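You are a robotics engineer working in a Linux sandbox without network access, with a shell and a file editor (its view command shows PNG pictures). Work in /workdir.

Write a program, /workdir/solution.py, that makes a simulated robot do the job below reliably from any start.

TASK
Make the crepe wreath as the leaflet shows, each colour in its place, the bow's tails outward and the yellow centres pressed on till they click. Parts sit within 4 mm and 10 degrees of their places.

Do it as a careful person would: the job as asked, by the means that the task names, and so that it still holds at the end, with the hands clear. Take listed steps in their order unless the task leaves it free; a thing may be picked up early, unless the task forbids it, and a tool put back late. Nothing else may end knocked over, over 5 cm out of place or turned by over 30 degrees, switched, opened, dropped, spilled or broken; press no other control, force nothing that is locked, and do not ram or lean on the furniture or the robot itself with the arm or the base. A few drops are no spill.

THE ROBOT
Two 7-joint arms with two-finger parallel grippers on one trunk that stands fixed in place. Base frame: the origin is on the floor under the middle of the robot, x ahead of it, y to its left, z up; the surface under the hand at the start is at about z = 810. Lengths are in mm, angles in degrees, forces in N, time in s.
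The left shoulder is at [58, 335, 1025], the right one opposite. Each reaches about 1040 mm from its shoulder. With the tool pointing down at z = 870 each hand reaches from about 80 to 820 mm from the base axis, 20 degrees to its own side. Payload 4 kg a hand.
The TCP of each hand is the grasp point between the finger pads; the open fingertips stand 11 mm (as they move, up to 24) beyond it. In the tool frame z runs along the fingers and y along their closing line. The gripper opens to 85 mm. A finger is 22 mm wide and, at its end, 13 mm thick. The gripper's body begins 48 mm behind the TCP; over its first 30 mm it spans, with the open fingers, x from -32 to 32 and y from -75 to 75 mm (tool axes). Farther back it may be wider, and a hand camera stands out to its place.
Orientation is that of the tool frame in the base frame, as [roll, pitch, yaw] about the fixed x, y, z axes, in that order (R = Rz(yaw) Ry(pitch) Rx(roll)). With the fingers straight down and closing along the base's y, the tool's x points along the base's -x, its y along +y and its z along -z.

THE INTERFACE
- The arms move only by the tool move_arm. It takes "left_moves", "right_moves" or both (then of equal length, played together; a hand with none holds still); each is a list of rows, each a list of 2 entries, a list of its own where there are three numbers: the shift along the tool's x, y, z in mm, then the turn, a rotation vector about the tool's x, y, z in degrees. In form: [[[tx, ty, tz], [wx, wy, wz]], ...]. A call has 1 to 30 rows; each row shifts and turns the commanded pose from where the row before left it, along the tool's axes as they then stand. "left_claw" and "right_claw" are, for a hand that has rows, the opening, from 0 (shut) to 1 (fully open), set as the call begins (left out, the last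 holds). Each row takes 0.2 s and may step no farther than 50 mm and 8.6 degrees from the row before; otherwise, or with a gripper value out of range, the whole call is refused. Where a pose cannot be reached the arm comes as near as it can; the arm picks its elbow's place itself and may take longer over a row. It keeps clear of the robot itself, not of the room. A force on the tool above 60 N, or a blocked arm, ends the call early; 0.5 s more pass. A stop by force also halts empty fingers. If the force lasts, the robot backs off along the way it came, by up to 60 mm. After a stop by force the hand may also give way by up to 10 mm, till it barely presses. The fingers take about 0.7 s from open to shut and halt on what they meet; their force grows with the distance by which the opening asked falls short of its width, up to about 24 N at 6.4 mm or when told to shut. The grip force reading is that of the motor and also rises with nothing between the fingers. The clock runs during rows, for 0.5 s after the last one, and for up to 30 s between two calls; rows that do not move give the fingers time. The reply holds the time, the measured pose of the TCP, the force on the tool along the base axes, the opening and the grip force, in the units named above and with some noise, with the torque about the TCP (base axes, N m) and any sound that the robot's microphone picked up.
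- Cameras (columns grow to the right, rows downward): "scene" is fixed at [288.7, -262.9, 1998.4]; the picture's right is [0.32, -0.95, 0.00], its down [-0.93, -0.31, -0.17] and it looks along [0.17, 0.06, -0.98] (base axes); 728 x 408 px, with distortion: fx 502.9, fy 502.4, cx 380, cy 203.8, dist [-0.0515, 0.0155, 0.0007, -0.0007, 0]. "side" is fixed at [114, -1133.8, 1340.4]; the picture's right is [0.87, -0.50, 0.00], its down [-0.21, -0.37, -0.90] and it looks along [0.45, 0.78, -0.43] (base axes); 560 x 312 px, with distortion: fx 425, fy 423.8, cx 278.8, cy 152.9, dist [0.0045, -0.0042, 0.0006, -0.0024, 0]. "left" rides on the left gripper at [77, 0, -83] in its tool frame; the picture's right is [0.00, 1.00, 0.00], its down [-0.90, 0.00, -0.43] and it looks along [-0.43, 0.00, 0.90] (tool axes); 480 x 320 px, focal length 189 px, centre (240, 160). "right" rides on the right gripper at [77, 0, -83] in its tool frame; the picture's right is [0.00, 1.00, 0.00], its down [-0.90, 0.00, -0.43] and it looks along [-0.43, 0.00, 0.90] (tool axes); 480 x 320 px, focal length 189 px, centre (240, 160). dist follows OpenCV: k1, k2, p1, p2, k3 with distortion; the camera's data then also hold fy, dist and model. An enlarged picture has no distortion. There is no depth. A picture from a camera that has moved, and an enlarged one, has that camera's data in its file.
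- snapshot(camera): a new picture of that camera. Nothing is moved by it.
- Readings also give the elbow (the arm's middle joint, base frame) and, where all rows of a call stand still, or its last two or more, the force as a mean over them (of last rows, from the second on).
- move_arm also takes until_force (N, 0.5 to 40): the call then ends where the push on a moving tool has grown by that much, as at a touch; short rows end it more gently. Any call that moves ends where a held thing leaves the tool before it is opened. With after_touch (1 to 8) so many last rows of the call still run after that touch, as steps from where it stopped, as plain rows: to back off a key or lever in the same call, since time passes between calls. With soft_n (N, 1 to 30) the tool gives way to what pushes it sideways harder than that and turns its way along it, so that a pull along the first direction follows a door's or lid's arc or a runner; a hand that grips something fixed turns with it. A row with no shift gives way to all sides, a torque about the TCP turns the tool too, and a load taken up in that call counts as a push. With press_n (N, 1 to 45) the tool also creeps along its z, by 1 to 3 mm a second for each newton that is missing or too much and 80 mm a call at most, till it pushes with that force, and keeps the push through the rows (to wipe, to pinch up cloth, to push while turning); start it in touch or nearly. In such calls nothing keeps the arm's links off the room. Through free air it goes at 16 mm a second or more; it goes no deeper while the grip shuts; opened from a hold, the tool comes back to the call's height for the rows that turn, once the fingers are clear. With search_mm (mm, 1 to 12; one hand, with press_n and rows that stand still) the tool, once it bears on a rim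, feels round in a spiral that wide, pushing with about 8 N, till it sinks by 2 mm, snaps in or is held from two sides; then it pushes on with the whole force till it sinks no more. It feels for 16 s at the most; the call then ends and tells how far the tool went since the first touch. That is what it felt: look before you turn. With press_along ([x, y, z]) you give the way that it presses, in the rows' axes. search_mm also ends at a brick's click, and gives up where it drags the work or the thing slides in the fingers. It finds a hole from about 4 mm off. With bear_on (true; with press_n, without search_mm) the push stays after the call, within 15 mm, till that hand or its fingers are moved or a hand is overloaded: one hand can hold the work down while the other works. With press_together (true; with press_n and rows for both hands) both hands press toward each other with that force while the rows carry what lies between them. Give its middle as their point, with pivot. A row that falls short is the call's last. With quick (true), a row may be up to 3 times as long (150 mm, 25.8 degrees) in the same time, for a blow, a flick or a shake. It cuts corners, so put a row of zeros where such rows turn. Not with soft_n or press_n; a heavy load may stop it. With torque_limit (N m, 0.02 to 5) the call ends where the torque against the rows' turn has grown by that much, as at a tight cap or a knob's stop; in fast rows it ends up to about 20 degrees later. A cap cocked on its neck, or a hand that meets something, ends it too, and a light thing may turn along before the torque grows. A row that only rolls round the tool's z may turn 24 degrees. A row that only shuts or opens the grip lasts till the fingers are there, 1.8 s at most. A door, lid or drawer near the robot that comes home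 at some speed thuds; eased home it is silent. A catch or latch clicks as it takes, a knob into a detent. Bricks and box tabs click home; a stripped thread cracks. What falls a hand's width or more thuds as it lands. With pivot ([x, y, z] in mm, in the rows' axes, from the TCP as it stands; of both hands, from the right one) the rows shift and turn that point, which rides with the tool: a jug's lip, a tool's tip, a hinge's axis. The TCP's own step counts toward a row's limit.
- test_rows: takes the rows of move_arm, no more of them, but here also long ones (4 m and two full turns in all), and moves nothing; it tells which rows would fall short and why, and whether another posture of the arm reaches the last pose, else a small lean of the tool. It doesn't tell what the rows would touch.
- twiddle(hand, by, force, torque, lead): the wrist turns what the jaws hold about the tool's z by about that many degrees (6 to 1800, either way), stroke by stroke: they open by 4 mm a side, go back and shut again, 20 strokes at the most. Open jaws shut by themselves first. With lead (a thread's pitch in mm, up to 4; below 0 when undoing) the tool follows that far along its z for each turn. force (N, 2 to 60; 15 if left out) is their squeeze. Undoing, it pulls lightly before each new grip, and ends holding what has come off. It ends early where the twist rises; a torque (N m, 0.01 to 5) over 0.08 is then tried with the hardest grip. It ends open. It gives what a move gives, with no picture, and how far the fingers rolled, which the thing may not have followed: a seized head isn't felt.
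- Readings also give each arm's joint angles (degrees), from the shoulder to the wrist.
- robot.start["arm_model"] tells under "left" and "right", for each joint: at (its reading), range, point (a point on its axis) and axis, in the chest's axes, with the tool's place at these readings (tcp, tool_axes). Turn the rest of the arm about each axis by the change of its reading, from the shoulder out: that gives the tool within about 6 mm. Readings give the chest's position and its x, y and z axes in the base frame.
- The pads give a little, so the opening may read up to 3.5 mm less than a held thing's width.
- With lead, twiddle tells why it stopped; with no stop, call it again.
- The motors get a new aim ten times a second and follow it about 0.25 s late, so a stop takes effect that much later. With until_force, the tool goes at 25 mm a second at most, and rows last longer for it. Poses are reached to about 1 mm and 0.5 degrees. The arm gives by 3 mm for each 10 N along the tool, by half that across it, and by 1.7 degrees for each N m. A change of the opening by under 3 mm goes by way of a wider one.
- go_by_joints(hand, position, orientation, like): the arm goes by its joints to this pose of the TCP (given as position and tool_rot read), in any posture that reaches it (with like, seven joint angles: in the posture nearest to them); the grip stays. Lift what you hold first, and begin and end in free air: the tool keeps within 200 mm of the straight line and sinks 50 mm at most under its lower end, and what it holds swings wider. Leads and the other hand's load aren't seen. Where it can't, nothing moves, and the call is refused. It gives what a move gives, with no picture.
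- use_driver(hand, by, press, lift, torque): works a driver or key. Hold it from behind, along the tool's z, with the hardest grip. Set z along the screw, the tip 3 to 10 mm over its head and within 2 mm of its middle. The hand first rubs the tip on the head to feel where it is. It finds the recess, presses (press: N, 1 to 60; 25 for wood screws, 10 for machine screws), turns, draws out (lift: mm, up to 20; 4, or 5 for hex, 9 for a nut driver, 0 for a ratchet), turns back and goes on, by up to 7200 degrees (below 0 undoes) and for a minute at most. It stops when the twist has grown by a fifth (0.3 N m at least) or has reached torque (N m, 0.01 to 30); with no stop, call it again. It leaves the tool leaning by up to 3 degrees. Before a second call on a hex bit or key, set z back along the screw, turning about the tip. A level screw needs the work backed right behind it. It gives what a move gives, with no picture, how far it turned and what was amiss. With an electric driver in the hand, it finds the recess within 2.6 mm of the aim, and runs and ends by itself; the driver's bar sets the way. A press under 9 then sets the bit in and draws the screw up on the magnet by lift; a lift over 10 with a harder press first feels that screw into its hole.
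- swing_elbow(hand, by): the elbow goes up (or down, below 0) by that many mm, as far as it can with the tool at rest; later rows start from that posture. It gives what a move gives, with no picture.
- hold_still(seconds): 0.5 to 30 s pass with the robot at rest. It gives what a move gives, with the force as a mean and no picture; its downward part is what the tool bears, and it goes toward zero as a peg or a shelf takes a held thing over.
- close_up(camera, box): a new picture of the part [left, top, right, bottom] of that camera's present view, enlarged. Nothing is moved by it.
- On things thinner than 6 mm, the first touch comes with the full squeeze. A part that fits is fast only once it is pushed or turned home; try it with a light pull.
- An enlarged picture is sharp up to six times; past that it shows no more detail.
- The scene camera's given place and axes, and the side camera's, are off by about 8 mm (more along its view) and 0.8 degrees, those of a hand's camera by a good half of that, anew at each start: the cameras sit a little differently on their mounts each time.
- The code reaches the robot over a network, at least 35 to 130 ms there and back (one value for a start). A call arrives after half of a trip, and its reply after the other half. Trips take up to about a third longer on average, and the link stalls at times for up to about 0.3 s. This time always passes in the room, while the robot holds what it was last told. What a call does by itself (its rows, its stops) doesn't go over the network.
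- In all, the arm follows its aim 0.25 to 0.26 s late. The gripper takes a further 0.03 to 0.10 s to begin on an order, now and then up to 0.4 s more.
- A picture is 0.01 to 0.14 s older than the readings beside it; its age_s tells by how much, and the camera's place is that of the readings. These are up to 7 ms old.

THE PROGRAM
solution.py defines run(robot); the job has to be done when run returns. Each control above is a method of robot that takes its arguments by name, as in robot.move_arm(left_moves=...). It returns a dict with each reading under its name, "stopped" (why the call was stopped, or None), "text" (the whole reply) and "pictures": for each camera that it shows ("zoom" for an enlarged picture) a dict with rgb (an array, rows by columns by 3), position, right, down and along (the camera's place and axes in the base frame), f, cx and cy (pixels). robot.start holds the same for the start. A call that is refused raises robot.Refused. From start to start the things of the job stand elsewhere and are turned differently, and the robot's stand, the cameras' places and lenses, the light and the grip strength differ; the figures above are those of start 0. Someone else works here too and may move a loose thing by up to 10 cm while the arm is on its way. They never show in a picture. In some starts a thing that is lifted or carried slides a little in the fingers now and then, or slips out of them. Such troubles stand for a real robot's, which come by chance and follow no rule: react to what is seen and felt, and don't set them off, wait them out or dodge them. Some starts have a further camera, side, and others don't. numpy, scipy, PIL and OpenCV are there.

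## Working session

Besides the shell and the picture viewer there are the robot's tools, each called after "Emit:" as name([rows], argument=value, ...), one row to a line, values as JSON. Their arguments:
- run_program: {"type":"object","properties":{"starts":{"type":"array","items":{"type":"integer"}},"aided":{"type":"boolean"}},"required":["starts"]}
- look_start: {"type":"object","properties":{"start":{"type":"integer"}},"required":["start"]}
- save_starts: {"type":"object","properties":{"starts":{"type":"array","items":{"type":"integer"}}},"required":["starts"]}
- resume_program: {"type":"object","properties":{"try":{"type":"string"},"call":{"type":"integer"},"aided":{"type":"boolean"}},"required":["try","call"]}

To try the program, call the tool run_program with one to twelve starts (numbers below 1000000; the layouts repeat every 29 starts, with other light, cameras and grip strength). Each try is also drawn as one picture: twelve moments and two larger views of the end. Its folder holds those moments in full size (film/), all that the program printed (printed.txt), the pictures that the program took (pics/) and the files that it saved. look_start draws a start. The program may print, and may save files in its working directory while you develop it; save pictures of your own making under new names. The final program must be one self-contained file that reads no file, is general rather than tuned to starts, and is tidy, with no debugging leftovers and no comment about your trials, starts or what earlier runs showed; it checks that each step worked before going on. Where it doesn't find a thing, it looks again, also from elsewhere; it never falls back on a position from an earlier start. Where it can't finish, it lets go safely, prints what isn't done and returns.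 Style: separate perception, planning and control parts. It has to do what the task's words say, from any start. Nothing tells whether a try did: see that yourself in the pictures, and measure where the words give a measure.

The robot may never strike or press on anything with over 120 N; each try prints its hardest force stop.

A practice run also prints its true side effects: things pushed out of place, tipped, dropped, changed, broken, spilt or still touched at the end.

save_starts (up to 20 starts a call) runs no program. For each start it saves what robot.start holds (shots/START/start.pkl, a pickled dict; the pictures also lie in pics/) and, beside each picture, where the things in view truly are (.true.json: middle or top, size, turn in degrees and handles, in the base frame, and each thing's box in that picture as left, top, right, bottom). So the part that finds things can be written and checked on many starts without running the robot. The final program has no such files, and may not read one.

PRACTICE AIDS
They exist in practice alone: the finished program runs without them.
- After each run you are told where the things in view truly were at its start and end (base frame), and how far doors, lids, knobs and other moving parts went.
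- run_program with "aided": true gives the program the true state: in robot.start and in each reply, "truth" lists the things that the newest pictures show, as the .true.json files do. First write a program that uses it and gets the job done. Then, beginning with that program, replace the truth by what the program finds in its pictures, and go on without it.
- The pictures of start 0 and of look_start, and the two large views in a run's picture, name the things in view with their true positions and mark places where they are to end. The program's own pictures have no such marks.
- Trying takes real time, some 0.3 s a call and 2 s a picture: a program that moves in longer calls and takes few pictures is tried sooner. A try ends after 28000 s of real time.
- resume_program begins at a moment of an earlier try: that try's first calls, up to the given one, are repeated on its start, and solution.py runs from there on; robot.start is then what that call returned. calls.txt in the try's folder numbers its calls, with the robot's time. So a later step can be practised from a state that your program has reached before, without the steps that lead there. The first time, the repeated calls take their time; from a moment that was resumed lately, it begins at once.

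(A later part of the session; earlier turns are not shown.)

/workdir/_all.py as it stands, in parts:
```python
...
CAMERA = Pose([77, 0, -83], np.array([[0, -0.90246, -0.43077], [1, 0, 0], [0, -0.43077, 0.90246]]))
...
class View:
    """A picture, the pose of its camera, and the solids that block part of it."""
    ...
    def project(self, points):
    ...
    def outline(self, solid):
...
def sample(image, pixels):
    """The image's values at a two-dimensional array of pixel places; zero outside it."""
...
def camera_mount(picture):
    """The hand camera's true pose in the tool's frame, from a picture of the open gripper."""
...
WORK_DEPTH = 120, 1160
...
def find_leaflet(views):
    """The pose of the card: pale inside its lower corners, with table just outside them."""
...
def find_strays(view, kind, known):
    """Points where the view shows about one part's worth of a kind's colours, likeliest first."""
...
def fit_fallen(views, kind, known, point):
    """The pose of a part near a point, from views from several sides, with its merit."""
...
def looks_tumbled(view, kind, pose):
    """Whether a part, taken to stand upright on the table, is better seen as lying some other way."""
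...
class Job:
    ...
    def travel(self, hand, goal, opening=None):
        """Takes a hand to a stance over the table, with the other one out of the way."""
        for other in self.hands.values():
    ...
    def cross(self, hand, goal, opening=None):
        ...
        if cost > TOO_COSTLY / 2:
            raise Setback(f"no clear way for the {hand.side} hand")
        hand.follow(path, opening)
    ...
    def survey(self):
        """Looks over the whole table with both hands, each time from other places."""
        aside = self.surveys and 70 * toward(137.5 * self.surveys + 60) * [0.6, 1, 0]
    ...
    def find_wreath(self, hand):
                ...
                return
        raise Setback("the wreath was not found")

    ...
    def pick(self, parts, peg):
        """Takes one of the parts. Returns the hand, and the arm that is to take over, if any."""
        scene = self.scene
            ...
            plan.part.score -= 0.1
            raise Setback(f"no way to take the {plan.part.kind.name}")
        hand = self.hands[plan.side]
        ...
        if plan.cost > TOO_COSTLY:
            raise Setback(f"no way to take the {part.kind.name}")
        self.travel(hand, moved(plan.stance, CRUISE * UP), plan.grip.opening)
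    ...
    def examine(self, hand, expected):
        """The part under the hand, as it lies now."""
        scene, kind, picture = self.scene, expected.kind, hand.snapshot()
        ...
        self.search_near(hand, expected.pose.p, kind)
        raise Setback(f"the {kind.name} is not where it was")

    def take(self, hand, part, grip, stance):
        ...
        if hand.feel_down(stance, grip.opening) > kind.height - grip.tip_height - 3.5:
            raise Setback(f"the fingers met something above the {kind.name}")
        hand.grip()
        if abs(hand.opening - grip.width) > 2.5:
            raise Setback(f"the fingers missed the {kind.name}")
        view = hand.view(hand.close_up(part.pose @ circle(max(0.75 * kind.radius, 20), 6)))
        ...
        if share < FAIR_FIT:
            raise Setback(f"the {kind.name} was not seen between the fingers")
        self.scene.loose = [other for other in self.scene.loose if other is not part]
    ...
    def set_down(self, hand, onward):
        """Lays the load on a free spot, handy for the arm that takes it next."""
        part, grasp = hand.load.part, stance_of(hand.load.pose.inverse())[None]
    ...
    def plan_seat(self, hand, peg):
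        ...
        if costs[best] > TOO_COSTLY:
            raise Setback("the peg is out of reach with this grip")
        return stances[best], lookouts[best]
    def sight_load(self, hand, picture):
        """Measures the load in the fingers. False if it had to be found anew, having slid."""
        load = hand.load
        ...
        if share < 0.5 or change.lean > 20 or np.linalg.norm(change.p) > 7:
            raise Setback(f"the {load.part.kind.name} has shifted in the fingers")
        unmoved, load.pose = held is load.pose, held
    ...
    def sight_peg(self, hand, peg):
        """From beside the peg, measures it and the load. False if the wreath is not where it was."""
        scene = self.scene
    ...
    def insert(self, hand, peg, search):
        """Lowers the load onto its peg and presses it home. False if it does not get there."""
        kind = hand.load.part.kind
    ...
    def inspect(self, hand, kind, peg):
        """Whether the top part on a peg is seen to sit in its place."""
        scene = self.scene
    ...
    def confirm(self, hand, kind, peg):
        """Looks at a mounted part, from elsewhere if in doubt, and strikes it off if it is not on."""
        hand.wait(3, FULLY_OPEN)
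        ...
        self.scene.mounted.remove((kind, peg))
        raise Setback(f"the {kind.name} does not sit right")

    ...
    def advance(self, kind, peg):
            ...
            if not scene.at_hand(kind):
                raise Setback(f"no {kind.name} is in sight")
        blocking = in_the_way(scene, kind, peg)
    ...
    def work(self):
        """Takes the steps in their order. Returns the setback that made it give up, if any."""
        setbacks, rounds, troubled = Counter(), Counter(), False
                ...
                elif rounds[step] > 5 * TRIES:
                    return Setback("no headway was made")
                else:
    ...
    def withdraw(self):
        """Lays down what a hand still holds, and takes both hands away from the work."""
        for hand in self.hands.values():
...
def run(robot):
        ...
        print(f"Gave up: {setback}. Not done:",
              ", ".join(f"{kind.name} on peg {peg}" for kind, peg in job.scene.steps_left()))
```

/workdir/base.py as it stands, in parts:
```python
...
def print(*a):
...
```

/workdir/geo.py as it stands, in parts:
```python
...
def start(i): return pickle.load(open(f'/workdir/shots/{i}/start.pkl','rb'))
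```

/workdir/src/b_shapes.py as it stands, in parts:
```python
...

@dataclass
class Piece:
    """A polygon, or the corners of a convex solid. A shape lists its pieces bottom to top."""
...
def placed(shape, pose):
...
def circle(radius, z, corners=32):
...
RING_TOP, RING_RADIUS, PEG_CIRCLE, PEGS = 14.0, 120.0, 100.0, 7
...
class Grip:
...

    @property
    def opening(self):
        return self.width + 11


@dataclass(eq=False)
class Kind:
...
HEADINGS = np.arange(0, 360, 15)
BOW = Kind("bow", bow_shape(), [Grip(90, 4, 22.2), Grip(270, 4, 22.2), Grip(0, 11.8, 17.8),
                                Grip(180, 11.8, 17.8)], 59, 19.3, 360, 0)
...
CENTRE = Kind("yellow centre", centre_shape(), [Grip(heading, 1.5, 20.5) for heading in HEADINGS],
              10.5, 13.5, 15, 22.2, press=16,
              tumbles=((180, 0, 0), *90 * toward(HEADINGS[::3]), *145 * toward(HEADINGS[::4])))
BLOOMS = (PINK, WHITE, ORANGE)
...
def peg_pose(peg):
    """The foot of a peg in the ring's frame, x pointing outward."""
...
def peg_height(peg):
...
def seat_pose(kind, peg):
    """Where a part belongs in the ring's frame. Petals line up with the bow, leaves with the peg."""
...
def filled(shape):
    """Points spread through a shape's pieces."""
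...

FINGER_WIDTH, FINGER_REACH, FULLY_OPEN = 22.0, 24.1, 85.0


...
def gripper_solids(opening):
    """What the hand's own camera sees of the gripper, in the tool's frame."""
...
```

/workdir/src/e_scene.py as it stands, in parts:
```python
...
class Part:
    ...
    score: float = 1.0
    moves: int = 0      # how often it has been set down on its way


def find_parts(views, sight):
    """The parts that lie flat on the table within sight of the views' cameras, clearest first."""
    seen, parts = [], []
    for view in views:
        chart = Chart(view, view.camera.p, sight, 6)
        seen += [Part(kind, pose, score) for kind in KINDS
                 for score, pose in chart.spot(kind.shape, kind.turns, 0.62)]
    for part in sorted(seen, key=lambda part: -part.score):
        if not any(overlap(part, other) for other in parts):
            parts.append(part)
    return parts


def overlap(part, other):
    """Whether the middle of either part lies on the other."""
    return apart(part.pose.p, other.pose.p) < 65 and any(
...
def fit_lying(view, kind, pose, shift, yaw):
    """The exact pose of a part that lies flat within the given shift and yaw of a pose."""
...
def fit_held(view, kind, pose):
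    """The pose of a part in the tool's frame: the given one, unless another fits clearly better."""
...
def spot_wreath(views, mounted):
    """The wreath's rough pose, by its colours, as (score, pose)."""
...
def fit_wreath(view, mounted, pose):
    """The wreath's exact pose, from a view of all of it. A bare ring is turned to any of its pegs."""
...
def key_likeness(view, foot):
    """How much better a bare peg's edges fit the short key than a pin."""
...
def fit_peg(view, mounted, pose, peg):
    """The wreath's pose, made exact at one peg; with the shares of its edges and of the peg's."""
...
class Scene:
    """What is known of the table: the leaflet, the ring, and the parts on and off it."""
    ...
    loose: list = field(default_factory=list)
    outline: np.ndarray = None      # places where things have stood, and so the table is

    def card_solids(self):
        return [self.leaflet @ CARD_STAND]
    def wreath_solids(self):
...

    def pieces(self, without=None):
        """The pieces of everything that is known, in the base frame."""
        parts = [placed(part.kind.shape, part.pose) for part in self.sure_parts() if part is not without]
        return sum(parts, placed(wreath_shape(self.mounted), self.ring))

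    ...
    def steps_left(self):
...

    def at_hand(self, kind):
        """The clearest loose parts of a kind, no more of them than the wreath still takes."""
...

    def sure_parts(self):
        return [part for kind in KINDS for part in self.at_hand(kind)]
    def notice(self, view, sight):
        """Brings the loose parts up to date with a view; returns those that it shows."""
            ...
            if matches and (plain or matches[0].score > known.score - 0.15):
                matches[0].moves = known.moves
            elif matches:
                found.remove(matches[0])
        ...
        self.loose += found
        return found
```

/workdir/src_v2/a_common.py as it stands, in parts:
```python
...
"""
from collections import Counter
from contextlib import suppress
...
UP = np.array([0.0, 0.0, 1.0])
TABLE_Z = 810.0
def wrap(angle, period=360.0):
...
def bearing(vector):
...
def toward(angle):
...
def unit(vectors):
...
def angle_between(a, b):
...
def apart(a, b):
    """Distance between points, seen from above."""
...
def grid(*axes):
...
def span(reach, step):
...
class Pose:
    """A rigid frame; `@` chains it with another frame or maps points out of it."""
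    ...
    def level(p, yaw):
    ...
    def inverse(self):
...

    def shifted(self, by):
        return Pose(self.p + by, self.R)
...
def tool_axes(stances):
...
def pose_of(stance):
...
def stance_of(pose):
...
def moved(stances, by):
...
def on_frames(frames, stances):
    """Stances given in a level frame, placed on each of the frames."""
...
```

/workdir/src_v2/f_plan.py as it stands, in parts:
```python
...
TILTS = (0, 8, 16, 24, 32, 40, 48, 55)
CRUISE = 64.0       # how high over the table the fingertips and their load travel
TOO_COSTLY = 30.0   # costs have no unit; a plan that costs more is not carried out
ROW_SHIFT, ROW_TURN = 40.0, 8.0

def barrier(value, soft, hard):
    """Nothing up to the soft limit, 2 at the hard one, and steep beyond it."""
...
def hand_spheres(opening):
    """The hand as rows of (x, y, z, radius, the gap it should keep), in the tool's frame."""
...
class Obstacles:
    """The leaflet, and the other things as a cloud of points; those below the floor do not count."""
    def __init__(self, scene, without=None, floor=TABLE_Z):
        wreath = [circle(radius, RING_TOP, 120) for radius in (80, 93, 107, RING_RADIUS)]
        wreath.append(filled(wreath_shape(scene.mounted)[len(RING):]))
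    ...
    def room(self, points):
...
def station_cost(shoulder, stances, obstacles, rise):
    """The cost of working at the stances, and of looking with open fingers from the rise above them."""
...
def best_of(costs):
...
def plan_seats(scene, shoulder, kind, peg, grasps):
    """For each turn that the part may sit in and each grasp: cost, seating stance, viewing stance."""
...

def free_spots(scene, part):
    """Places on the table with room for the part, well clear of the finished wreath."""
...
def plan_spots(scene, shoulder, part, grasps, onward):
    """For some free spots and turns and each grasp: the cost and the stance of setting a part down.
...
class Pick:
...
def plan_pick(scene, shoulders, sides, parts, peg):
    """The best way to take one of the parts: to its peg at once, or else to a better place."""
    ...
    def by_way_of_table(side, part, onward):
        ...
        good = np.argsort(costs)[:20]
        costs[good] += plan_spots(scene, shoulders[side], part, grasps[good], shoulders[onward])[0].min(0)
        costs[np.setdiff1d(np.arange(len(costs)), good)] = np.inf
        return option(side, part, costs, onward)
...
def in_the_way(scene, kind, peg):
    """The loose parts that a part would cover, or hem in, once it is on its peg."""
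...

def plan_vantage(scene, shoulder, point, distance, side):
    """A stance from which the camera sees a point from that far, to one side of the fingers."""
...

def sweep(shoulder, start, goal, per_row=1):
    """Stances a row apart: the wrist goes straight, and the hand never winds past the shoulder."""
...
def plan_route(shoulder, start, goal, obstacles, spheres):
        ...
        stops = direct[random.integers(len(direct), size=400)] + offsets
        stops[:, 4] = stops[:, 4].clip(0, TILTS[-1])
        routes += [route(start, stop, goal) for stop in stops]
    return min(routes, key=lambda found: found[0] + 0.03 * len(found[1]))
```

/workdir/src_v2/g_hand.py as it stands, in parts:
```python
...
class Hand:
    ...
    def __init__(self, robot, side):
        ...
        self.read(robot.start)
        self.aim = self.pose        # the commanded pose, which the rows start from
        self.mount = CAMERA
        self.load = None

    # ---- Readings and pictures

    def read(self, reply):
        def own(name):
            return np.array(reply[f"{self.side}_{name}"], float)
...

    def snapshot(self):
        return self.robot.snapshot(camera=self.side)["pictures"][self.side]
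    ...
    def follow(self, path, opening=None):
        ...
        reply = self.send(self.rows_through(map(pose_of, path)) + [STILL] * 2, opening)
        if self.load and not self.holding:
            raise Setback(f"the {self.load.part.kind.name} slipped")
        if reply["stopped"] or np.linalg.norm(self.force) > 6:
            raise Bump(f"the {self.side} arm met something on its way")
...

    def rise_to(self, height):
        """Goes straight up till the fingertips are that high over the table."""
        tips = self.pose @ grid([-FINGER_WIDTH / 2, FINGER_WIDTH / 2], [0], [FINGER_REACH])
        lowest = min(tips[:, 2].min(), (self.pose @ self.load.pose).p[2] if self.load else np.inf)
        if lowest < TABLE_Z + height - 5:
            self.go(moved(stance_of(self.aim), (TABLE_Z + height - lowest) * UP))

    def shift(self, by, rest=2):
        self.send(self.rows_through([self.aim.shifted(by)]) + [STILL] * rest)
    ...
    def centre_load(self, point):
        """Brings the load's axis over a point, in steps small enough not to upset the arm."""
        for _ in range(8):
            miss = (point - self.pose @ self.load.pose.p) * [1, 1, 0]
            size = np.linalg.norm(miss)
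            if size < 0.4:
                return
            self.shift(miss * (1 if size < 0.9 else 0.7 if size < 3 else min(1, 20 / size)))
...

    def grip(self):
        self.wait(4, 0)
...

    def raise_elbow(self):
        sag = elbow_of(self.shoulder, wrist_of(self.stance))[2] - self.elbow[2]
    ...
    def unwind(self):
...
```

```bash
cd /workdir; python - <<'E'
def sub(f,a,b,n=1):
    s=open(f).read();assert s.count(a)>=1,(f,a);open(f,'w').write(s.replace(a,b,n))
def between(f,a,b,new):
    s=open(f).read();i=s.index(a);j=s.index(b,i);open(f,'w').write(s[:i]+new+s[j:])
# ---- shapes
sub('src/b_shapes.py','''FINGER_WIDTH, FINGER_REACH, FULLY_OPEN = 22.0, 24.1, 85.0
''','''FINGER_WIDTH, FINGER_THICKNESS, FINGER_REACH, FULLY_OPEN = 22.0, 10.0, 24.1, 85.0
FINGERTIPS = grid([-FINGER_WIDTH / 2, FINGER_WIDTH / 2], [0], [FINGER_REACH])
''')
# ---- scene
f='src/e_scene.py'
sub(f,'''    moves: int = 0      # how often it has been set down on its way
''','''    moves: int = 0          # how often it has been set down on its way
    located: bool = False   # whether it has been seen from several sides as it lies

    @property
    def flat(self):
        """Whether it stands upright on the table."""
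        return self.pose.lean < 2 + 100 / self.kind.radius and (self.pose.p[2] - TABLE_Z) < 2.5


def on_table(pose):
    return Pose.level(np.r_[pose.p[:2], TABLE_Z], pose.yaw)


def sits_on(seat, kind, pose):
    """Whether a part's pose is that of a seat, or is so but for its height."""
    turned = kind is not CENTRE and abs(wrap(pose.yaw - seat.yaw, kind.symmetry)) > 7
    return bool(apart(pose.p, seat.p) < 3 and abs(pose.p[2] - seat.p[2]) < 8 and pose.lean < 12 and not turned)
''')
sub(f,'''    outline: np.ndarray = None      # places where things have stood, and so the table is
''','''    outline: np.ndarray = None                  # places where things have stood, and so the table is
    taken: list = field(default_factory=list)   # spots that looked free, but did not feel so
''')
between(f,'    def at_hand(self, kind):','    def sure_parts','''    def needed(self, kind):
        return sum(step[0] is kind for step in self.steps_left())

    def at_hand(self, kind):
        """The clearest loose parts of a kind, no more of them than the wreath still takes."""
        parts = [part for part in self.loose if part.kind is kind]
        return sorted(parts, key=lambda part: -part.score)[:self.needed(kind)]

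    def short_of(self, kind):
        return len(self.at_hand(kind)) < self.needed(kind)

    def forget(self, part):
        self.loose = [other for other in self.loose if other is not part]

    def off_outline(self, points):
        """How far points lie outside the area where things have stood; below 0 inside it."""
        edges = ConvexHull(self.outline[:, :2]).equations
        return (points[..., :2] @ edges[:, :2].T + edges[:, 2]).max(-1)

''')
sub(f,"                matches[0].moves = known.moves\n","                matches[0].moves, matches[0].located = known.moves, known.located\n")
sub(f,'''    def pieces(self, without=None):
        """The pieces of everything that is known, in the base frame."""
        parts = [placed(part.kind.shape, part.pose) for part in self.sure_parts() if part is not without]
''','''    def pieces(self):
        """The pieces of everything that is known, in the base frame."""
        parts = [placed(part.kind.shape, part.pose) for part in self.sure_parts()]
''')
# ---- planning
f='src/f_plan.py'
sub(f,"for radius in (80, 93, 107, RING_RADIUS)]","for radius in (80, 90, 100, 110, RING_RADIUS)]")
between(f,'def free_spots','@dataclass\nclass Pick','''def plan_spots(scene, shoulder, part, near, grasps, onward):
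    """For some free spots and turns and each grasp: the cost and the stance of setting a part down.

    onward is the shoulder of the arm that is to take it from there.
    """
    spots, obstacles = grid(np.arange(*WORK_DEPTH, 25), span(1000, 25), [TABLE_Z]), Obstacles(scene, part)
    spots, radius = spots[scene.off_outline(spots) < 0], part.kind.radius
    worth = (barrier(apart(spots, onward), 600, 740) + barrier(apart(spots, onward), 400, 280)
             + barrier(apart(spots, shoulder), 660, 1000) + apart(spots, near) / 500
             + 3 * barrier(obstacles.room(spots) - radius, 36, 20)
             + 3 * barrier(apart(spots, scene.ring.p) - radius, 190, 165)
             + sum(barrier(apart(spots, spot), 110, 90) for spot in scene.taken))
    chosen = []
    for index in np.argsort(worth):
        if len(chosen) < 14 and all(apart(spots[index], spots[other]) > 45 for other in chosen):
            chosen.append(index)
    stances = on_frames([Pose.level(spots[index], yaw) for index in chosen for yaw in HEADINGS], grasps)
    cost = station_cost(shoulder, stances, obstacles, CRUISE)
    return cost + np.repeat(worth[chosen], len(HEADINGS))[:, None], stances


def table_gaps(stances):
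    """How high over the table the fingertips are, and the rest of the hand."""
    upward, body = tool_axes(stances)[:, 2], hand_spheres(31)
    body, heights = body[body[:, 3] > 15], stances[:, 2] - TABLE_Z
    return (heights + (upward @ FINGERTIPS.T).min(1),
            heights + (upward @ body[:, :3].T - body[:, 3]).min(1))


def layings_of(kind, held):
    """The stances, over a spot's frame, that can lay a held part down, and the lean it is left with."""
    tilts = np.r_[span(60, 4), np.clip(stance_of(held.inverse())[4], -60, 60)]
    stances = grid([0], [0], [TABLE_Z], [0], tilts)
    axes, (tips, body) = tool_axes(stances), table_gaps(stances)
    lowest = np.minimum((axes[:, 2] @ (held @ filled(kind.shape)).T).min(1), tips)
    stances[:, :3] = -np.c_[(axes @ (held @ kind.middle))[:, :2], lowest]
    possible = body - lowest > 16
    return stances[possible], angle_between(axes @ held.R[:, 2], UP)[possible]


def plan_laying(scene, shoulder, part, held, near, onward):
    """The stance that lays a held part on a free spot, as upright as the hand can turn it."""
    grasps, leans = layings_of(part.kind, held)
    good = leans < leans.min() + 30
    costs, stances = plan_spots(scene, shoulder, part, near, grasps[good], onward)
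    return stances[best_of(costs + LEAN_COST * leans[good])]


''')
sub(f,"ROW_SHIFT, ROW_TURN","LEAN_COST = 0.4     # for each degree by which a part is left leaning\nROW_SHIFT, ROW_TURN")
sub(f,"        costs[good] += plan_spots(scene, shoulders[side], part, grasps[good], shoulders[onward])[0].min(0)\n",
"        laying = plan_spots(scene, shoulders[side], part, part.pose.p, grasps[good], shoulders[onward])[0]\n        costs[good] += laying.min(0)\n")
between(f,'def plan_vantage','def sweep','''def finger_gaps(stances, grip, points):
    """How near any of the points comes to the space that the fingers sweep as they close."""
    x, y, z = np.einsum("nij,npi->jnp", tool_axes(stances), points - stances[:, None, :3])
    beyond = [abs(x) - FINGER_WIDTH / 2, z - FINGER_REACH,
              grip.width / 2 + 1 - abs(y), abs(y) - grip.opening / 2 - FINGER_THICKNESS]
    return np.max(beyond, axis=0).min(1, initial=10)


def grasps_of_fallen(part, around):
    """Ways to hold a part as it lies among the points around it: costs, grips and stances."""
    kind, own, found = part.kind, filled(part.kind.shape), []
    across, depth = grid(span(9, 3), [0, 2, 4, 6]).T
    offsets = np.c_[across, np.zeros_like(depth), FINGER_REACH - depth]
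    for grip in kind.grips:
        line = toward(grip.heading - 90)
        roll = abs(angle_between(part.pose.R @ line, UP) - 90)
        if roll > 25:
            continue
        core = part.pose @ ((grip.tip_height + kind.height) / 2 * UP)
        points = np.vstack([around, part.pose @ own[abs(own @ line) > grip.width / 2 + 0.5]])
        points = points[apart(points, core) < 50]
        points = np.vstack([points - drop * UP for drop in range(0, 36, 7)])    # nothing may overhang
        points = points[points[:, 2] > core[2] - 20]
        for tilt in span(56, 8):
            stance = np.r_[core, bearing(part.pose.R @ line) + 90, tilt]
            stances = moved(np.tile(stance, (len(offsets), 1)), -offsets @ tool_axes(stance).T)
            tips, body = table_gaps(stances)
            costs = (barrier(finger_gaps(stances, grip, points), 1.5, -0.5) + barrier(tips, 2.5, 0.5)
                     + barrier(body, 22, 14) + 0.35 * (6 - depth) + 0.08 * abs(across) + (roll / 8) ** 2)
            found.append((costs.min(), grip, stances[costs.argmin()]))
    return [grasp for grasp in found if grasp[0] < TOO_COSTLY]


def plan_rescue(scene, shoulders, part, random):
    """A way to take a part that does not lie flat, and to turn it as far upright as may be.

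    Near-equal ways are drawn by lot, so that one that fails is not tried again and again.
    """
    grasps = grasps_of_fallen(part, Obstacles(scene, part).tree.data)
    if not grasps:
        return None
    costs, grips, stances = (np.array(column) for column in zip(*grasps))
    leans = np.array([layings_of(part.kind, pose_of(stance).inverse() @ part.pose)[1].min()
                      for stance in stances])
    costs += random.uniform(0, 1.2, len(costs))
    obstacles = Obstacles(scene, part, floor=min(part.pose.p[2] + 20, TABLE_Z + 40))
    picks = []
    for side, shoulder in shoulders.items():
        taking = costs + station_cost(shoulder, stances, obstacles, CRUISE)
        best = (taking + LEAN_COST * (leans - 10).clip(min=0) * (taking < TOO_COSTLY)
                + 180 * (taking >= TOO_COSTLY)).argmin()
        picks.append((leans[best], Pick(taking[best], side, part, grips[best], stances[best], side)))
    picks = [(lean, pick) for lean, pick in picks if pick.cost < TOO_COSTLY]
    return min(picks, key=lambda item: item[1].cost + LEAN_COST * item[0])[1] if picks else None


def plan_vantage(scene, shoulder, point, distance, earlier):
    """A stance from which the camera sees a point from that far, and not from the earlier places."""
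    stances, options = grid([0], [0], [0], HEADINGS, [20, 32, 44]), []
    for side in (-1, 1):
        sight = CAMERA @ (distance * unit(np.array([0.3 * side, -0.27, 1])))
        options.append(moved(stances, point - tool_axes(stances) @ sight))
    stances = np.vstack(options)
    cameras = stances[:, :3] + tool_axes(stances) @ CAMERA.p
    cost = (station_cost(shoulder, stances, Obstacles(scene), 0)
            + barrier(stances[:, 2] - TABLE_Z, 130, 100) - 0.8 * (stances[:, 4] / 25) ** 2
            + sum(barrier(angle_between(cameras - point, place - point), 36, -4) * 4 for place in earlier))
    return cost.min(), stances[cost.argmin()]


''')
between(f,"    picks = []\n    for side, shoulder","def plan_vantage",'''    sides = list(shoulders)
    taking = costs + [station_cost(shoulders[side], stances, obstacles, CRUISE) for side in sides]
    arm, best = best_of(np.where(taking < TOO_COSTLY, taking + LEAN_COST * leans, np.inf))
    return Pick(taking[arm, best], sides[arm], part, grips[best], stances[best], sides[arm])


''')
sub(f,"    if not grasps:\n        return None\n","")
sub(f,"    return [grasp for grasp in found if grasp[0] < TOO_COSTLY]\n","    return found\n")
sub(f,"        if roll > 25:\n","        if roll > 48:\n")
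sub(f,"        stops[:, 4] = stops[:, 4].clip(0, TILTS[-1])\n","        stops[:, 4] = stops[:, 4].clip(min(0, start[4], goal[4]), TILTS[-1])\n")
# ---- control
f='src/g_hand.py'
sub(f,'''@dataclass
class Load:''','''class Astray(Setback):
    """A part is not where it should be, and has to be looked for between two places."""

    def __init__(self, kind, what, place, other_place=None):
        super().__init__(f"the {kind.name} {what}")
        self.kind, self.places = kind, np.array([place, place if other_place is None else other_place])


@dataclass
class Load:''')
between(f,"    @property\n    def holding","    def snapshot",'''    @property
    def wound_up(self):
        """Whether the arm has strayed from its usual posture toward the end of a joint's range."""
        return self.joints[5] < 0 or abs(self.joints[[0, 2]]).max() > 125 or abs(self.joints[4:]).max() > 168

''')
sub(f,'''                self.aim = self.pose
                break
        return reply
''','''                self.aim = self.pose
                break
        if self.load and abs(self.opening - self.load.grip.width) > 3.5:
            part = self.load.part
            self.release()
            raise Astray(part.kind, "slipped", self.pose.p, part.pose.p)
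        return reply
''')
sub(f,'''        if self.load and not self.holding:
            raise Setback(f"the {self.load.part.kind.name} slipped")
''','')
between(f,"    def rise_to","    def shift",'''    def rise_to(self, height):
        """Goes straight up till the fingertips and the load are that high over the table."""
        low_points = [FINGERTIPS] + ([self.load.pose @ filled(self.load.part.kind.shape)] if self.load else [])
        lowest = (self.pose @ np.vstack(low_points))[:, 2].min()
        if lowest < TABLE_Z + height - 5:
            self.go(moved(stance_of(self.aim), (TABLE_Z + height - lowest) * UP))

''')
sub(f,'''        for _ in range(8):
            miss = (point - self.pose @ self.load.pose.p) * [1, 1, 0]
            size = np.linalg.norm(miss)
            if size < 0.4:
''','''        for near_enough in np.linspace(0.4, 0.9, 8):
            miss = (point - self.pose @ self.load.pose.p) * [1, 1, 0]
            size = np.linalg.norm(miss)
            if size < near_enough:
''')
between(f,"    def grip(self):","    def raise_elbow",'''    def grip(self, grip):
        """Shuts the fingers. If they do not meet the grip's width, opens them again and returns False."""
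        self.wait(4, 0)
        if abs(self.opening - grip.width) < 2.5:
            return True
        self.open_to(grip.opening)
        return False

    def open_to(self, opening):
        for _ in range(3):
            self.wait(3, opening)
            if self.opening > opening - 3:
                break

    def release(self):
        grip, self.load = self.load.grip, None
        self.open_to(grip.opening)

''')
sub('src/a_common.py',"from collections import Counter","from collections import Counter, deque")
E
cat > src/h_job.py <<'E'
# ======================================================================================
# The job
# ======================================================================================

# Stances from which the left hand looks over the table; the right hand takes their mirror images.
SURVEY = np.array([(440, 120, 1190, 0, 35), (470, 120, 1190, 0, 56), (350, 150, 1190, 0, 15),
                   (460, 540, 1190, 15, 32)], float)
GRIPPER_BOX = [110, 150, 370, 320]
FAIR_FIT = 0.42     # the least share of a shape's edges that must be found for it to count as seen
GOOD_FIT = 0.66     # the same, for a part that might lie any way
TRIES = 10


class Job:
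    def __init__(self, robot):
        self.hands = {side: Hand(robot, side) for side in ("left", "right")}
        self.shoulders = {side: hand.shoulder for side, hand in self.hands.items()}
        self.calibrated = {side: 0.0 for side in self.hands}
        self.scene = Scene()
        self.random = np.random.default_rng(0)
        self.surveys, self.viewpoints = 0, deque(maxlen=2)
        self.in_doubt = True    # whether the table has to be surveyed before the next step
        self.astray = []        # the parts that have to be looked for before it

    # ---- Getting about

    def nearest_hand(self, point):
        return min(self.hands.values(), key=lambda hand: apart(hand.shoulder, point))

    def travel(self, hand, goal, opening=None):
        """Takes a hand to a stance over the table, with the other one out of the way."""
        for other in self.hands.values():
            if other is not hand and apart(other.pose.p, other.park) > 40:
                self.cross(other, other.park)
        self.cross(hand, goal, opening)

    def cross(self, hand, goal, opening=None):
        hand.rise_to(CRUISE)
        spheres = hand_spheres(opening or hand.opening)
        if hand.load:
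            rim = hand.load.pose @ circle(hand.load.part.kind.radius - 6, 6, 10)
            spheres = np.vstack([spheres, np.c_[rim, np.full((len(rim), 2), 6)]])
        obstacles = Obstacles(self.scene) if self.scene.ring else None
        cost, path = plan_route(hand.shoulder, stance_of(hand.aim), goal, obstacles, spheres)
        if cost > TOO_COSTLY / 2:
            raise Setback(f"no clear way for the {hand.side} hand")
        hand.follow(path, opening)

    def untangle(self):
        """Brings an arm that has wound itself up back to its usual posture."""
        for hand in self.hands.values():
            if hand.wound_up:
                with suppress(Setback):
                    hand.rise_to(150)
                    self.cross(hand, hand.park)
                if hand.pose.p[2] > TABLE_Z + 130:
                    hand.unwind()

    # ---- Looking

    def survey(self):
        """Looks over the whole table with both hands, each time from other places."""
        aside = self.surveys and 70 * toward(137.5 * self.surveys + 60) * [0.6, 1, 0]
        self.surveys += 1
        shots = []
        for hand in self.hands.values():
            for stance in moved(SURVEY, aside) * [1, hand.sign, 1, hand.sign, 1]:
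                self.travel(hand, stance, FULLY_OPEN)
                shots.append((hand, hand.pose, hand.snapshot()))
                if self.calibrated[hand.side] < 0.9:
                    mount, share = camera_mount(hand.enlarged(GRIPPER_BOX))
                    if share > self.calibrated[hand.side]:
                        hand.mount, self.calibrated[hand.side] = mount, share

        def views(blockers):
            return [View(picture, pose @ hand.mount,
                         [pose @ solid for solid in gripper_solids(FULLY_OPEN)] + blockers)
                    for hand, pose, picture in shots]

        scene = self.scene
        score, leaflet = find_leaflet([view for number, view in enumerate(views([]))
                                       if number % len(SURVEY) < 2])
        if score < 0.4:
            raise Setback("the leaflet was not seen")
        scene.leaflet = leaflet
        ring = spot_wreath(views(scene.card_solids()), scene.mounted)[1]
        if ring is None:
            raise Setback("the ring was not seen")
        scene.ring = ring
        self.find_wreath(self.nearest_hand(ring.p))
        scene.loose = find_parts(views(scene.card_solids() + scene.wreath_solids()), 620)
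        scene.loose = scene.sure_parts()
        places = [scene.ring @ circle(RING_RADIUS, 0)] + [part.pose.p for part in scene.loose]
        scene.outline = np.vstack(places + ([] if scene.outline is None else [scene.outline]))
        self.in_doubt = False

    def hover_over(self, hand, point, distance=360):
        """Brings the hand's camera to where it sees a point, each time from another side."""
        cost, stance = plan_vantage(self.scene, hand.shoulder, point, distance, self.viewpoints)
        if cost < TOO_COSTLY:
            self.travel(hand, stance)
        self.viewpoints.append((hand.pose @ hand.mount).p)

    def find_wreath(self, hand):
        """Finds the wreath afresh."""
        scene = self.scene
        for distance in 2 * (340, 380, 420):
            self.hover_over(hand, scene.ring.p, distance)
            rough = spot_wreath([hand.view(hand.snapshot(), scene.card_solids())], scene.mounted)[1]
            if rough is None:
                continue
            view = hand.view(hand.close_up(rough @ circle(165, 20)), scene.card_solids())
            scene.ring, share = fit_wreath(view, scene.mounted, rough)
            in_view = sample(view.open, view.project(rough @ circle(PEG_CIRCLE, 20))[None]).mean()
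            if share > 0.55 and in_view > 0.8 and (scene.mounted or self.find_key(hand)):
                return
        raise Setback("the wreath was not found")

    def find_key(self, hand):
        """Turns the bare ring's frame to its key: the one peg that is no pin. False if none stands out."""
        feet = [self.scene.ring @ peg_pose(peg) for peg in range(PEGS)]
        likeness = [key_likeness(hand.view(hand.close_up(foot @ circle(20, 15))), foot) for foot in feet]
        runner_up, key = np.argsort(likeness)[-2:]
        self.scene.ring = Pose.level(self.scene.ring.p, feet[key].yaw)
        return likeness[key] > max(0.05, likeness[runner_up] + 0.15)

    def hunt(self, kind, places):
        """Looks around one place after another for parts of a kind that are not accounted for."""
        scene = self.scene
        for place in places:
            place = np.r_[place[:2], TABLE_Z]
            hand = self.nearest_hand(place)
            self.hover_over(hand, place)
            points = find_strays(hand.view(hand.snapshot(), scene.card_solids()), kind, scene.pieces())
            points = points[(apart(points, place) < 300) & (scene.off_outline(points) < 150)]
            if sum(self.locate(kind, point) for point in points[:3]):
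                return

    def locate(self, kind, point):
        """Looks at a point from three sides. If a loose part of the kind lies there, notes how."""
        scene, hand, views = self.scene, self.nearest_hand(point), []
        for _ in range(3):
            self.hover_over(hand, point, 290)
            views.append(hand.view(hand.close_up(point + circle(kind.radius + 32, 0)), scene.card_solids()))
        pose, merit = fit_fallen(views, kind, scene.pieces(), point)
        seats = [scene.seat(*step) for step in scene.mounted if step[0] is kind]
        if merit < GOOD_FIT or any(np.linalg.norm(pose.p - seat.p) < 3.5 for seat in seats):
            return False
        part = Part(kind, pose, 1.1, located=True)
        scene.loose = [other for other in scene.loose if apart(other.pose.p, pose.p) > 6] + [part]
        if part.flat:
            part.pose = on_table(pose)
        return True

    # ---- Taking and setting down

    def pick(self, parts, peg):
        """Takes one of the parts. Returns the hand, and the arm that is to take over, if any."""
        scene = self.scene
        plan = plan_pick(scene, self.shoulders, self.hands, parts, peg)
        if plan.cost > TOO_COSTLY:
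            plan.part.score -= 0.1
            raise Setback(f"no way to take the {plan.part.kind.name}")
        hand = self.hands[plan.side]
        self.travel(hand, moved(plan.stance, (CRUISE + 6) * UP), FULLY_OPEN)
        hand.raise_elbow()
        part = self.examine(hand, plan.part)
        plan = plan_pick(scene, self.shoulders, [hand.side], [part], peg)
        if plan.cost > TOO_COSTLY:
            raise Setback(f"no way to take the {part.kind.name}")
        self.travel(hand, moved(plan.stance, CRUISE * UP), plan.grip.opening)
        self.take(hand, part, plan.grip, plan.stance)
        return hand, plan.onward

    def examine(self, hand, expected):
        """The part under the hand, as it lies now."""
        scene, kind, picture = self.scene, expected.kind, hand.snapshot()
        found = scene.notice(hand.view(picture, scene.card_solids() + scene.wreath_solids()), 240)
        found = [part for part in found if overlap(part, expected)]
        part = found[0] if found else expected
        if part.kind is kind:
            scene.forget(part)
            view = hand.view(picture, scene.card_solids())
            pose, share = fit_lying(view, kind, part.pose, 5, 24 if kind in BLOOMS else 12)
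            if share > (FAIR_FIT if found else 0.75):
                if kind.tumbles and not expected.located:
                    view = hand.view(hand.close_up(pose @ circle(kind.radius + 20, 6)), scene.card_solids())
                    if looks_tumbled(view, kind, pose):
                        raise Astray(kind, "has tumbled over", pose.p)
                part.pose, part.score = pose, 1.0
                scene.loose.append(part)
                return part
        if scene.short_of(kind):
            raise Astray(kind, "is not where it was", expected.pose.p)
        raise Setback(f"the {kind.name} has been moved")

    def take(self, hand, part, grip, stance):
        kind = part.kind
        if hand.feel_down(stance, grip.opening) > kind.height - grip.tip_height - 3.5:
            raise Setback(f"the fingers met something above the {kind.name}")
        if not hand.grip(grip):
            raise Setback(f"the fingers missed the {kind.name}")
        view = hand.view(hand.close_up(part.pose @ circle(max(0.75 * kind.radius, 20), 6)))
        off_middle = (hand.pose.inverse() @ part.pose.p)[1]
        pose, share = fit_lying(view, kind, part.pose.shifted(-off_middle * hand.pose.R[:, 1]), 3, 8)
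        self.scene.forget(part)
        if share < FAIR_FIT - 0.1:
            hand.open_to(grip.opening)
            raise Astray(kind, "was not seen between the fingers", part.pose.p)
        hand.load = Load(part, grip, hand.pose.inverse() @ pose)

    def take_fallen(self, part):
        """Grips a part that does not lie flat, and returns the hand."""
        plan = plan_rescue(self.scene, self.shoulders, part, self.random)
        hand, kind = self.hands[plan.side], part.kind
        if plan.cost < TOO_COSTLY:
            self.travel(hand, moved(plan.stance, CRUISE * UP), plan.grip.opening)
            hand.raise_elbow()
        self.scene.forget(part)
        if plan.cost >= TOO_COSTLY or hand.feel_down(plan.stance) > 5 or not hand.grip(plan.grip):
            raise Astray(kind, "could not be gripped as it lies", part.pose.p)
        held = hand.pose.inverse() @ part.pose
        hand.load = Load(part, plan.grip, held.shifted([0, -(held @ kind.middle)[1], 0]))
        return hand

    def set_down(self, hand, onward):
        """Lays the load on a free spot, handy for the arm that takes it next."""
        scene, part, held = self.scene, hand.load.part, hand.load.pose
        for _ in range(3):
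            stance = plan_laying(scene, hand.shoulder, part, held, hand.pose.p, self.shoulders[onward])
            self.travel(hand, moved(stance, CRUISE * UP))
            if hand.feel_down(moved(stance, -3 * UP)) < 10:
                break
            scene.taken.append(hand.pose @ held.p)
        lying = hand.pose @ held
        hand.release()
        if lying.lean < 15:
            scene.loose.append(Part(part.kind, on_table(lying), moves=part.moves + 1))
        else:
            self.astray.append(Astray(part.kind, "was left leaning", lying.p))
        hand.rise_to(CRUISE)

    # ---- Mounting

    def plan_seat(self, hand, peg):
        grasp = stance_of(hand.load.pose.inverse())[None]
        costs, stances, lookouts = plan_seats(self.scene, hand.shoulder, hand.load.part.kind, peg, grasp)
        best = best_of(costs)
        if costs[best] > TOO_COSTLY:
            raise Setback("the peg is out of reach with this grip")
        return stances[best], lookouts[best]

    def sight_load(self, hand, picture):
        """Measures the load in the fingers. False if it had to be found anew, having slid."""
        load = hand.load
        held, share = fit_held(hand.inner_view(picture), load.part.kind, load.pose)
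        change = load.pose.inverse() @ held
        if share < 0.5 or change.lean > 20 or np.linalg.norm(change.p) > 7:
            raise Setback(f"the {load.part.kind.name} has shifted in the fingers")
        unmoved, load.pose = held is load.pose, held
        return unmoved

    def sight_peg(self, hand, peg):
        """From beside the peg, measures it and the load. False if the wreath is not where it was."""
        scene = self.scene
        self.travel(hand, self.plan_seat(hand, peg)[1])
        picture = hand.close_up(np.vstack([scene.ring @ peg_pose(peg) @ circle(32, 15),
                                           hand.pose @ hand.load.pose @ circle(24, 6)]))
        self.sight_load(hand, picture)
        view = hand.view(picture, scene.card_solids())
        ring, share, peg_share = fit_peg(view, scene.mounted, scene.ring, peg)
        if min(share, peg_share) < FAIR_FIT:
            return False
        scene.ring = ring
        return True

    def insert(self, hand, peg, search):
        """Lowers the load onto its peg and presses it home. False if it does not get there."""
        kind = hand.load.part.kind
        seat, depth = self.scene.seat(kind, peg).p, peg_height(peg) - kind.seat + 3.5
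        for _ in range(3):
            stance = self.plan_seat(hand, peg)[0]
            self.travel(hand, moved(stance, (TABLE_Z + CRUISE - seat[2]) * UP))
            if self.sight_load(hand, hand.close_up(hand.pose @ hand.load.pose @ circle(55, 6))):
                break
        if hand.feel_down(moved(stance, depth * UP)) > 3:
            return False
        hand.wait()
        hand.centre_load(seat)
        return self.press_home(hand, seat, depth, search)

    def press_home(self, hand, seat, depth, search=None):
        """Presses the load down. True if it gets to its seat; a centre has to click or go no farther."""
        kind = hand.load.part.kind
        heard = hand.press_down(kind.press, depth, search)
        for force in (1, 1.6, None):
            miss = hand.pose @ hand.load.pose.p - seat
            clicked, beside = "snap" in heard, apart(miss, UP) > 3 + (search or 0) or miss[2] < -3.5
            if force is None or beside or (clicked if kind is CENTRE else miss[2] < 1.2):
                break
            heard += hand.press_down(force * kind.press, max(miss[2], 0) + 4)
        hand.ease_off()
        if kind is CENTRE:
            return clicked or (not beside and abs(miss[2]) < 1.2)
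        return not beside and miss[2] < 3.5

    def mount(self, hand, peg):
        """Takes the load to its peg and presses it home."""
        failures = 0
        for _ in range(6):
            if not self.sight_peg(hand, peg):
                self.find_wreath(hand)
            elif self.insert(hand, peg, search=3 if failures else None):
                return
            else:
                failures += 1
                if failures == 2:
                    break
        raise Setback(f"the {hand.load.part.kind.name} did not go on")

    def leave_mounted(self, hand, peg):
        kind = hand.load.part.kind
        hand.release()
        self.scene.mounted.append((kind, peg))
        hand.rise_to(CRUISE + 25)
        hand.wait(3, FULLY_OPEN)
        self.confirm(hand, kind, peg)

    def inspect(self, hand, kind, peg):
        """Whether the top part on a peg is seen to sit in its place."""
        scene = self.scene
        view = hand.view(hand.close_up(scene.ring @ peg_pose(peg) @ circle(55, 15)), scene.card_solids())
        ring, share, _ = fit_peg(view, scene.mounted, scene.ring, peg)
        seat = ring @ seat_pose(kind, peg)
        pose, part_share = fit_lying(view, kind, seat, 3, 12)
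        return min(share, part_share) > FAIR_FIT and sits_on(seat, kind, pose)

    def confirm(self, hand, kind, peg):
        """Looks at a mounted part, from elsewhere if in doubt, and strikes it off if it is not on."""
        for _ in range(3):
            if self.inspect(hand, kind, peg):
                return
            self.find_wreath(hand)
        self.scene.mounted.remove((kind, peg))
        raise Astray(kind, "does not sit right", self.scene.seat(kind, peg).p)

    def check_wreath(self):
        """Looks once more at the top part on every peg."""
        hand = self.nearest_hand(self.scene.ring.p)
        self.find_wreath(hand)
        for peg in range(PEGS):
            self.confirm(hand, CENTRE if peg else BOW, peg)

    # ---- The steps

    def take_stock(self, kind):
        """Looks for whatever has gone astray, till a part of the kind is at hand."""
        scene = self.scene
        while self.astray:
            lost = self.astray.pop()
            if scene.mounted:
                self.find_wreath(self.nearest_hand(scene.ring.p))
            self.hunt(lost.kind, [lost.places[0] + share * (lost.places[1] - lost.places[0])
                                  for share in (0.1, 0, 0.5, 0.9)])
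        if all(part.flat for part in scene.loose) and (self.in_doubt or not scene.at_hand(kind)):
            self.survey()
            if scene.short_of(kind):
                places = scene.ring.p + grid(span(600, 300), span(900, 300), [0])
                places = places[scene.off_outline(places) < 100]
                self.hunt(kind, [scene.ring.p, *sorted(places, key=lambda place: apart(place, scene.ring.p))])
        if not scene.at_hand(kind) and all(part.flat for part in scene.loose):
            raise Setback(f"no {kind.name} is in sight")

    def advance(self, kind, peg):
        """Does the next thing toward a step: rights a fallen part, clears its place, or mounts its part."""
        scene = self.scene
        self.untangle()
        self.take_stock(kind)
        fallen = [part for part in scene.loose if not part.flat]
        blocking = in_the_way(scene, kind, peg)
        strangers = [part for part in blocking if part.kind is not kind or len(blocking) > 1]
        if fallen:
            part, seat = fallen[0], scene.seat(kind, peg)
            hand = self.take_fallen(part)
            seated = (part.kind is kind and sits_on(seat, kind, part.pose)
                      and self.press_home(hand, seat.p, 8))
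            onward = None if seated else hand.side
        else:
            hand, onward = (self.pick(strangers[:1], None) if strangers
                            else self.pick(blocking or scene.at_hand(kind), peg))
            if not onward:
                self.mount(hand, peg)
        if onward:
            self.set_down(hand, onward)
        else:
            self.leave_mounted(hand, peg)

    def recover(self):
        """Leaves both hands empty and above the table."""
        for hand in self.hands.values():
            hand.wait()
            hand.aim = hand.pose
            if hand.load:
                self.set_down(hand, hand.side)
            hand.rise_to(CRUISE)

    def work(self):
        """Takes the steps in their order. Returns the setback that made it give up, if any."""
        setbacks, rounds, troubled = Counter(), Counter(), False
        while True:
            step = (self.scene.steps_left() or [None])[0]
            rounds[step] += 1
            try:
                if troubled:
                    self.recover()
                    troubled = False
                elif rounds[step] > 4 * TRIES:
                    return Setback("no headway was made")
                elif step:
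                    self.advance(*step)
                else:
                    return self.check_wreath()
            except Setback as setback:
                setbacks[step], troubled = setbacks[step] + 1, True
                self.in_doubt |= isinstance(setback, Bump) or setbacks[step] % 3 == 0
                if isinstance(setback, Astray):
                    self.astray.append(setback)
                if setbacks[step] == TRIES:
                    return setback

    def withdraw(self):
        """Lays down what a hand still holds, and takes both hands away from the work."""
        for hand in self.hands.values():
            for _ in range(3):
                with suppress(Setback):
                    if hand.load:
                        self.set_down(hand, hand.side)
                    self.cross(hand, hand.park, FULLY_OPEN)
                    break


def run(robot):
    job = Job(robot)
    setback = job.work()
    job.withdraw()
    if setback:
        left = ", ".join(f"{kind.name} on peg {peg}" for kind, peg in job.scene.steps_left())
        print(f"Gave up: {setback}. Not done: {left or 'the last look at the wreath'}")
E
python -c "import dev"
```

```text
(no output)
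```

```bash
cd /workdir; ls; ls src; wc -l src/*; cat build.sh
```

```text
_all.py
a.txt
b.txt
ba.pkl
ba.py
ba2.pkl
ba2.py
base.py
base2.py
build.sh
col.py
dev.py
devtail.py
droptail.py
dry.py
e1.py
e2.py
e3.py
fall_l.pkl
fall_lbwop.pkl
fall_y.pkl
fallen.py
fing.pkl
fing.py
geo.py
lay.py
m.png
m2.png
meas.py
mont.py
mounts.pkl
mounts.py
pics
rough.pkl
runs
scene0.pkl
scene14.pkl
scene15.pkl
scene17.pkl
scene21.pkl
scene24.pkl
scene26.pkl
scene3.pkl
scene8.pkl
scene9.pkl
shots
solution.py
src
src_v1
src_v2
start0
stats.py
t1.py
t10.py
t11.py
t12.py
t13.py
t2.py
t3.py
t4.py
t5.py
t6.py
t7.py
t8.py
t9.py
tr.py
tri.py
tune.py
tune2.py
vis.py
a_common.py
b_shapes.py
c_view.py
d_spot.py
d_tumble.py
e_scene.py
f_plan.py
g_hand.py
h_job.py
  128 src/a_common.py
  253 src/b_shapes.py
  166 src/c_view.py
  106 src/d_spot.py
  118 src/d_tumble.py
  186 src/e_scene.py
  344 src/f_plan.py
  227 src/g_hand.py
  448 src/h_job.py
 1976 total
#!/bin/bash
cd /workdir; cat src/[a-y]_*.py > solution.py
if [ "$1" != final ]; then echo '_TRACED="advance confirm survey find_wreath find_key search_near pick examine take set_down sight_peg sight_load insert mount inspect recover withdraw cross_ check_wreath reseat"' >> solution.py; cat devtail.py >> solution.py; fi
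python -c "import solution" && wc -l solution.py
```

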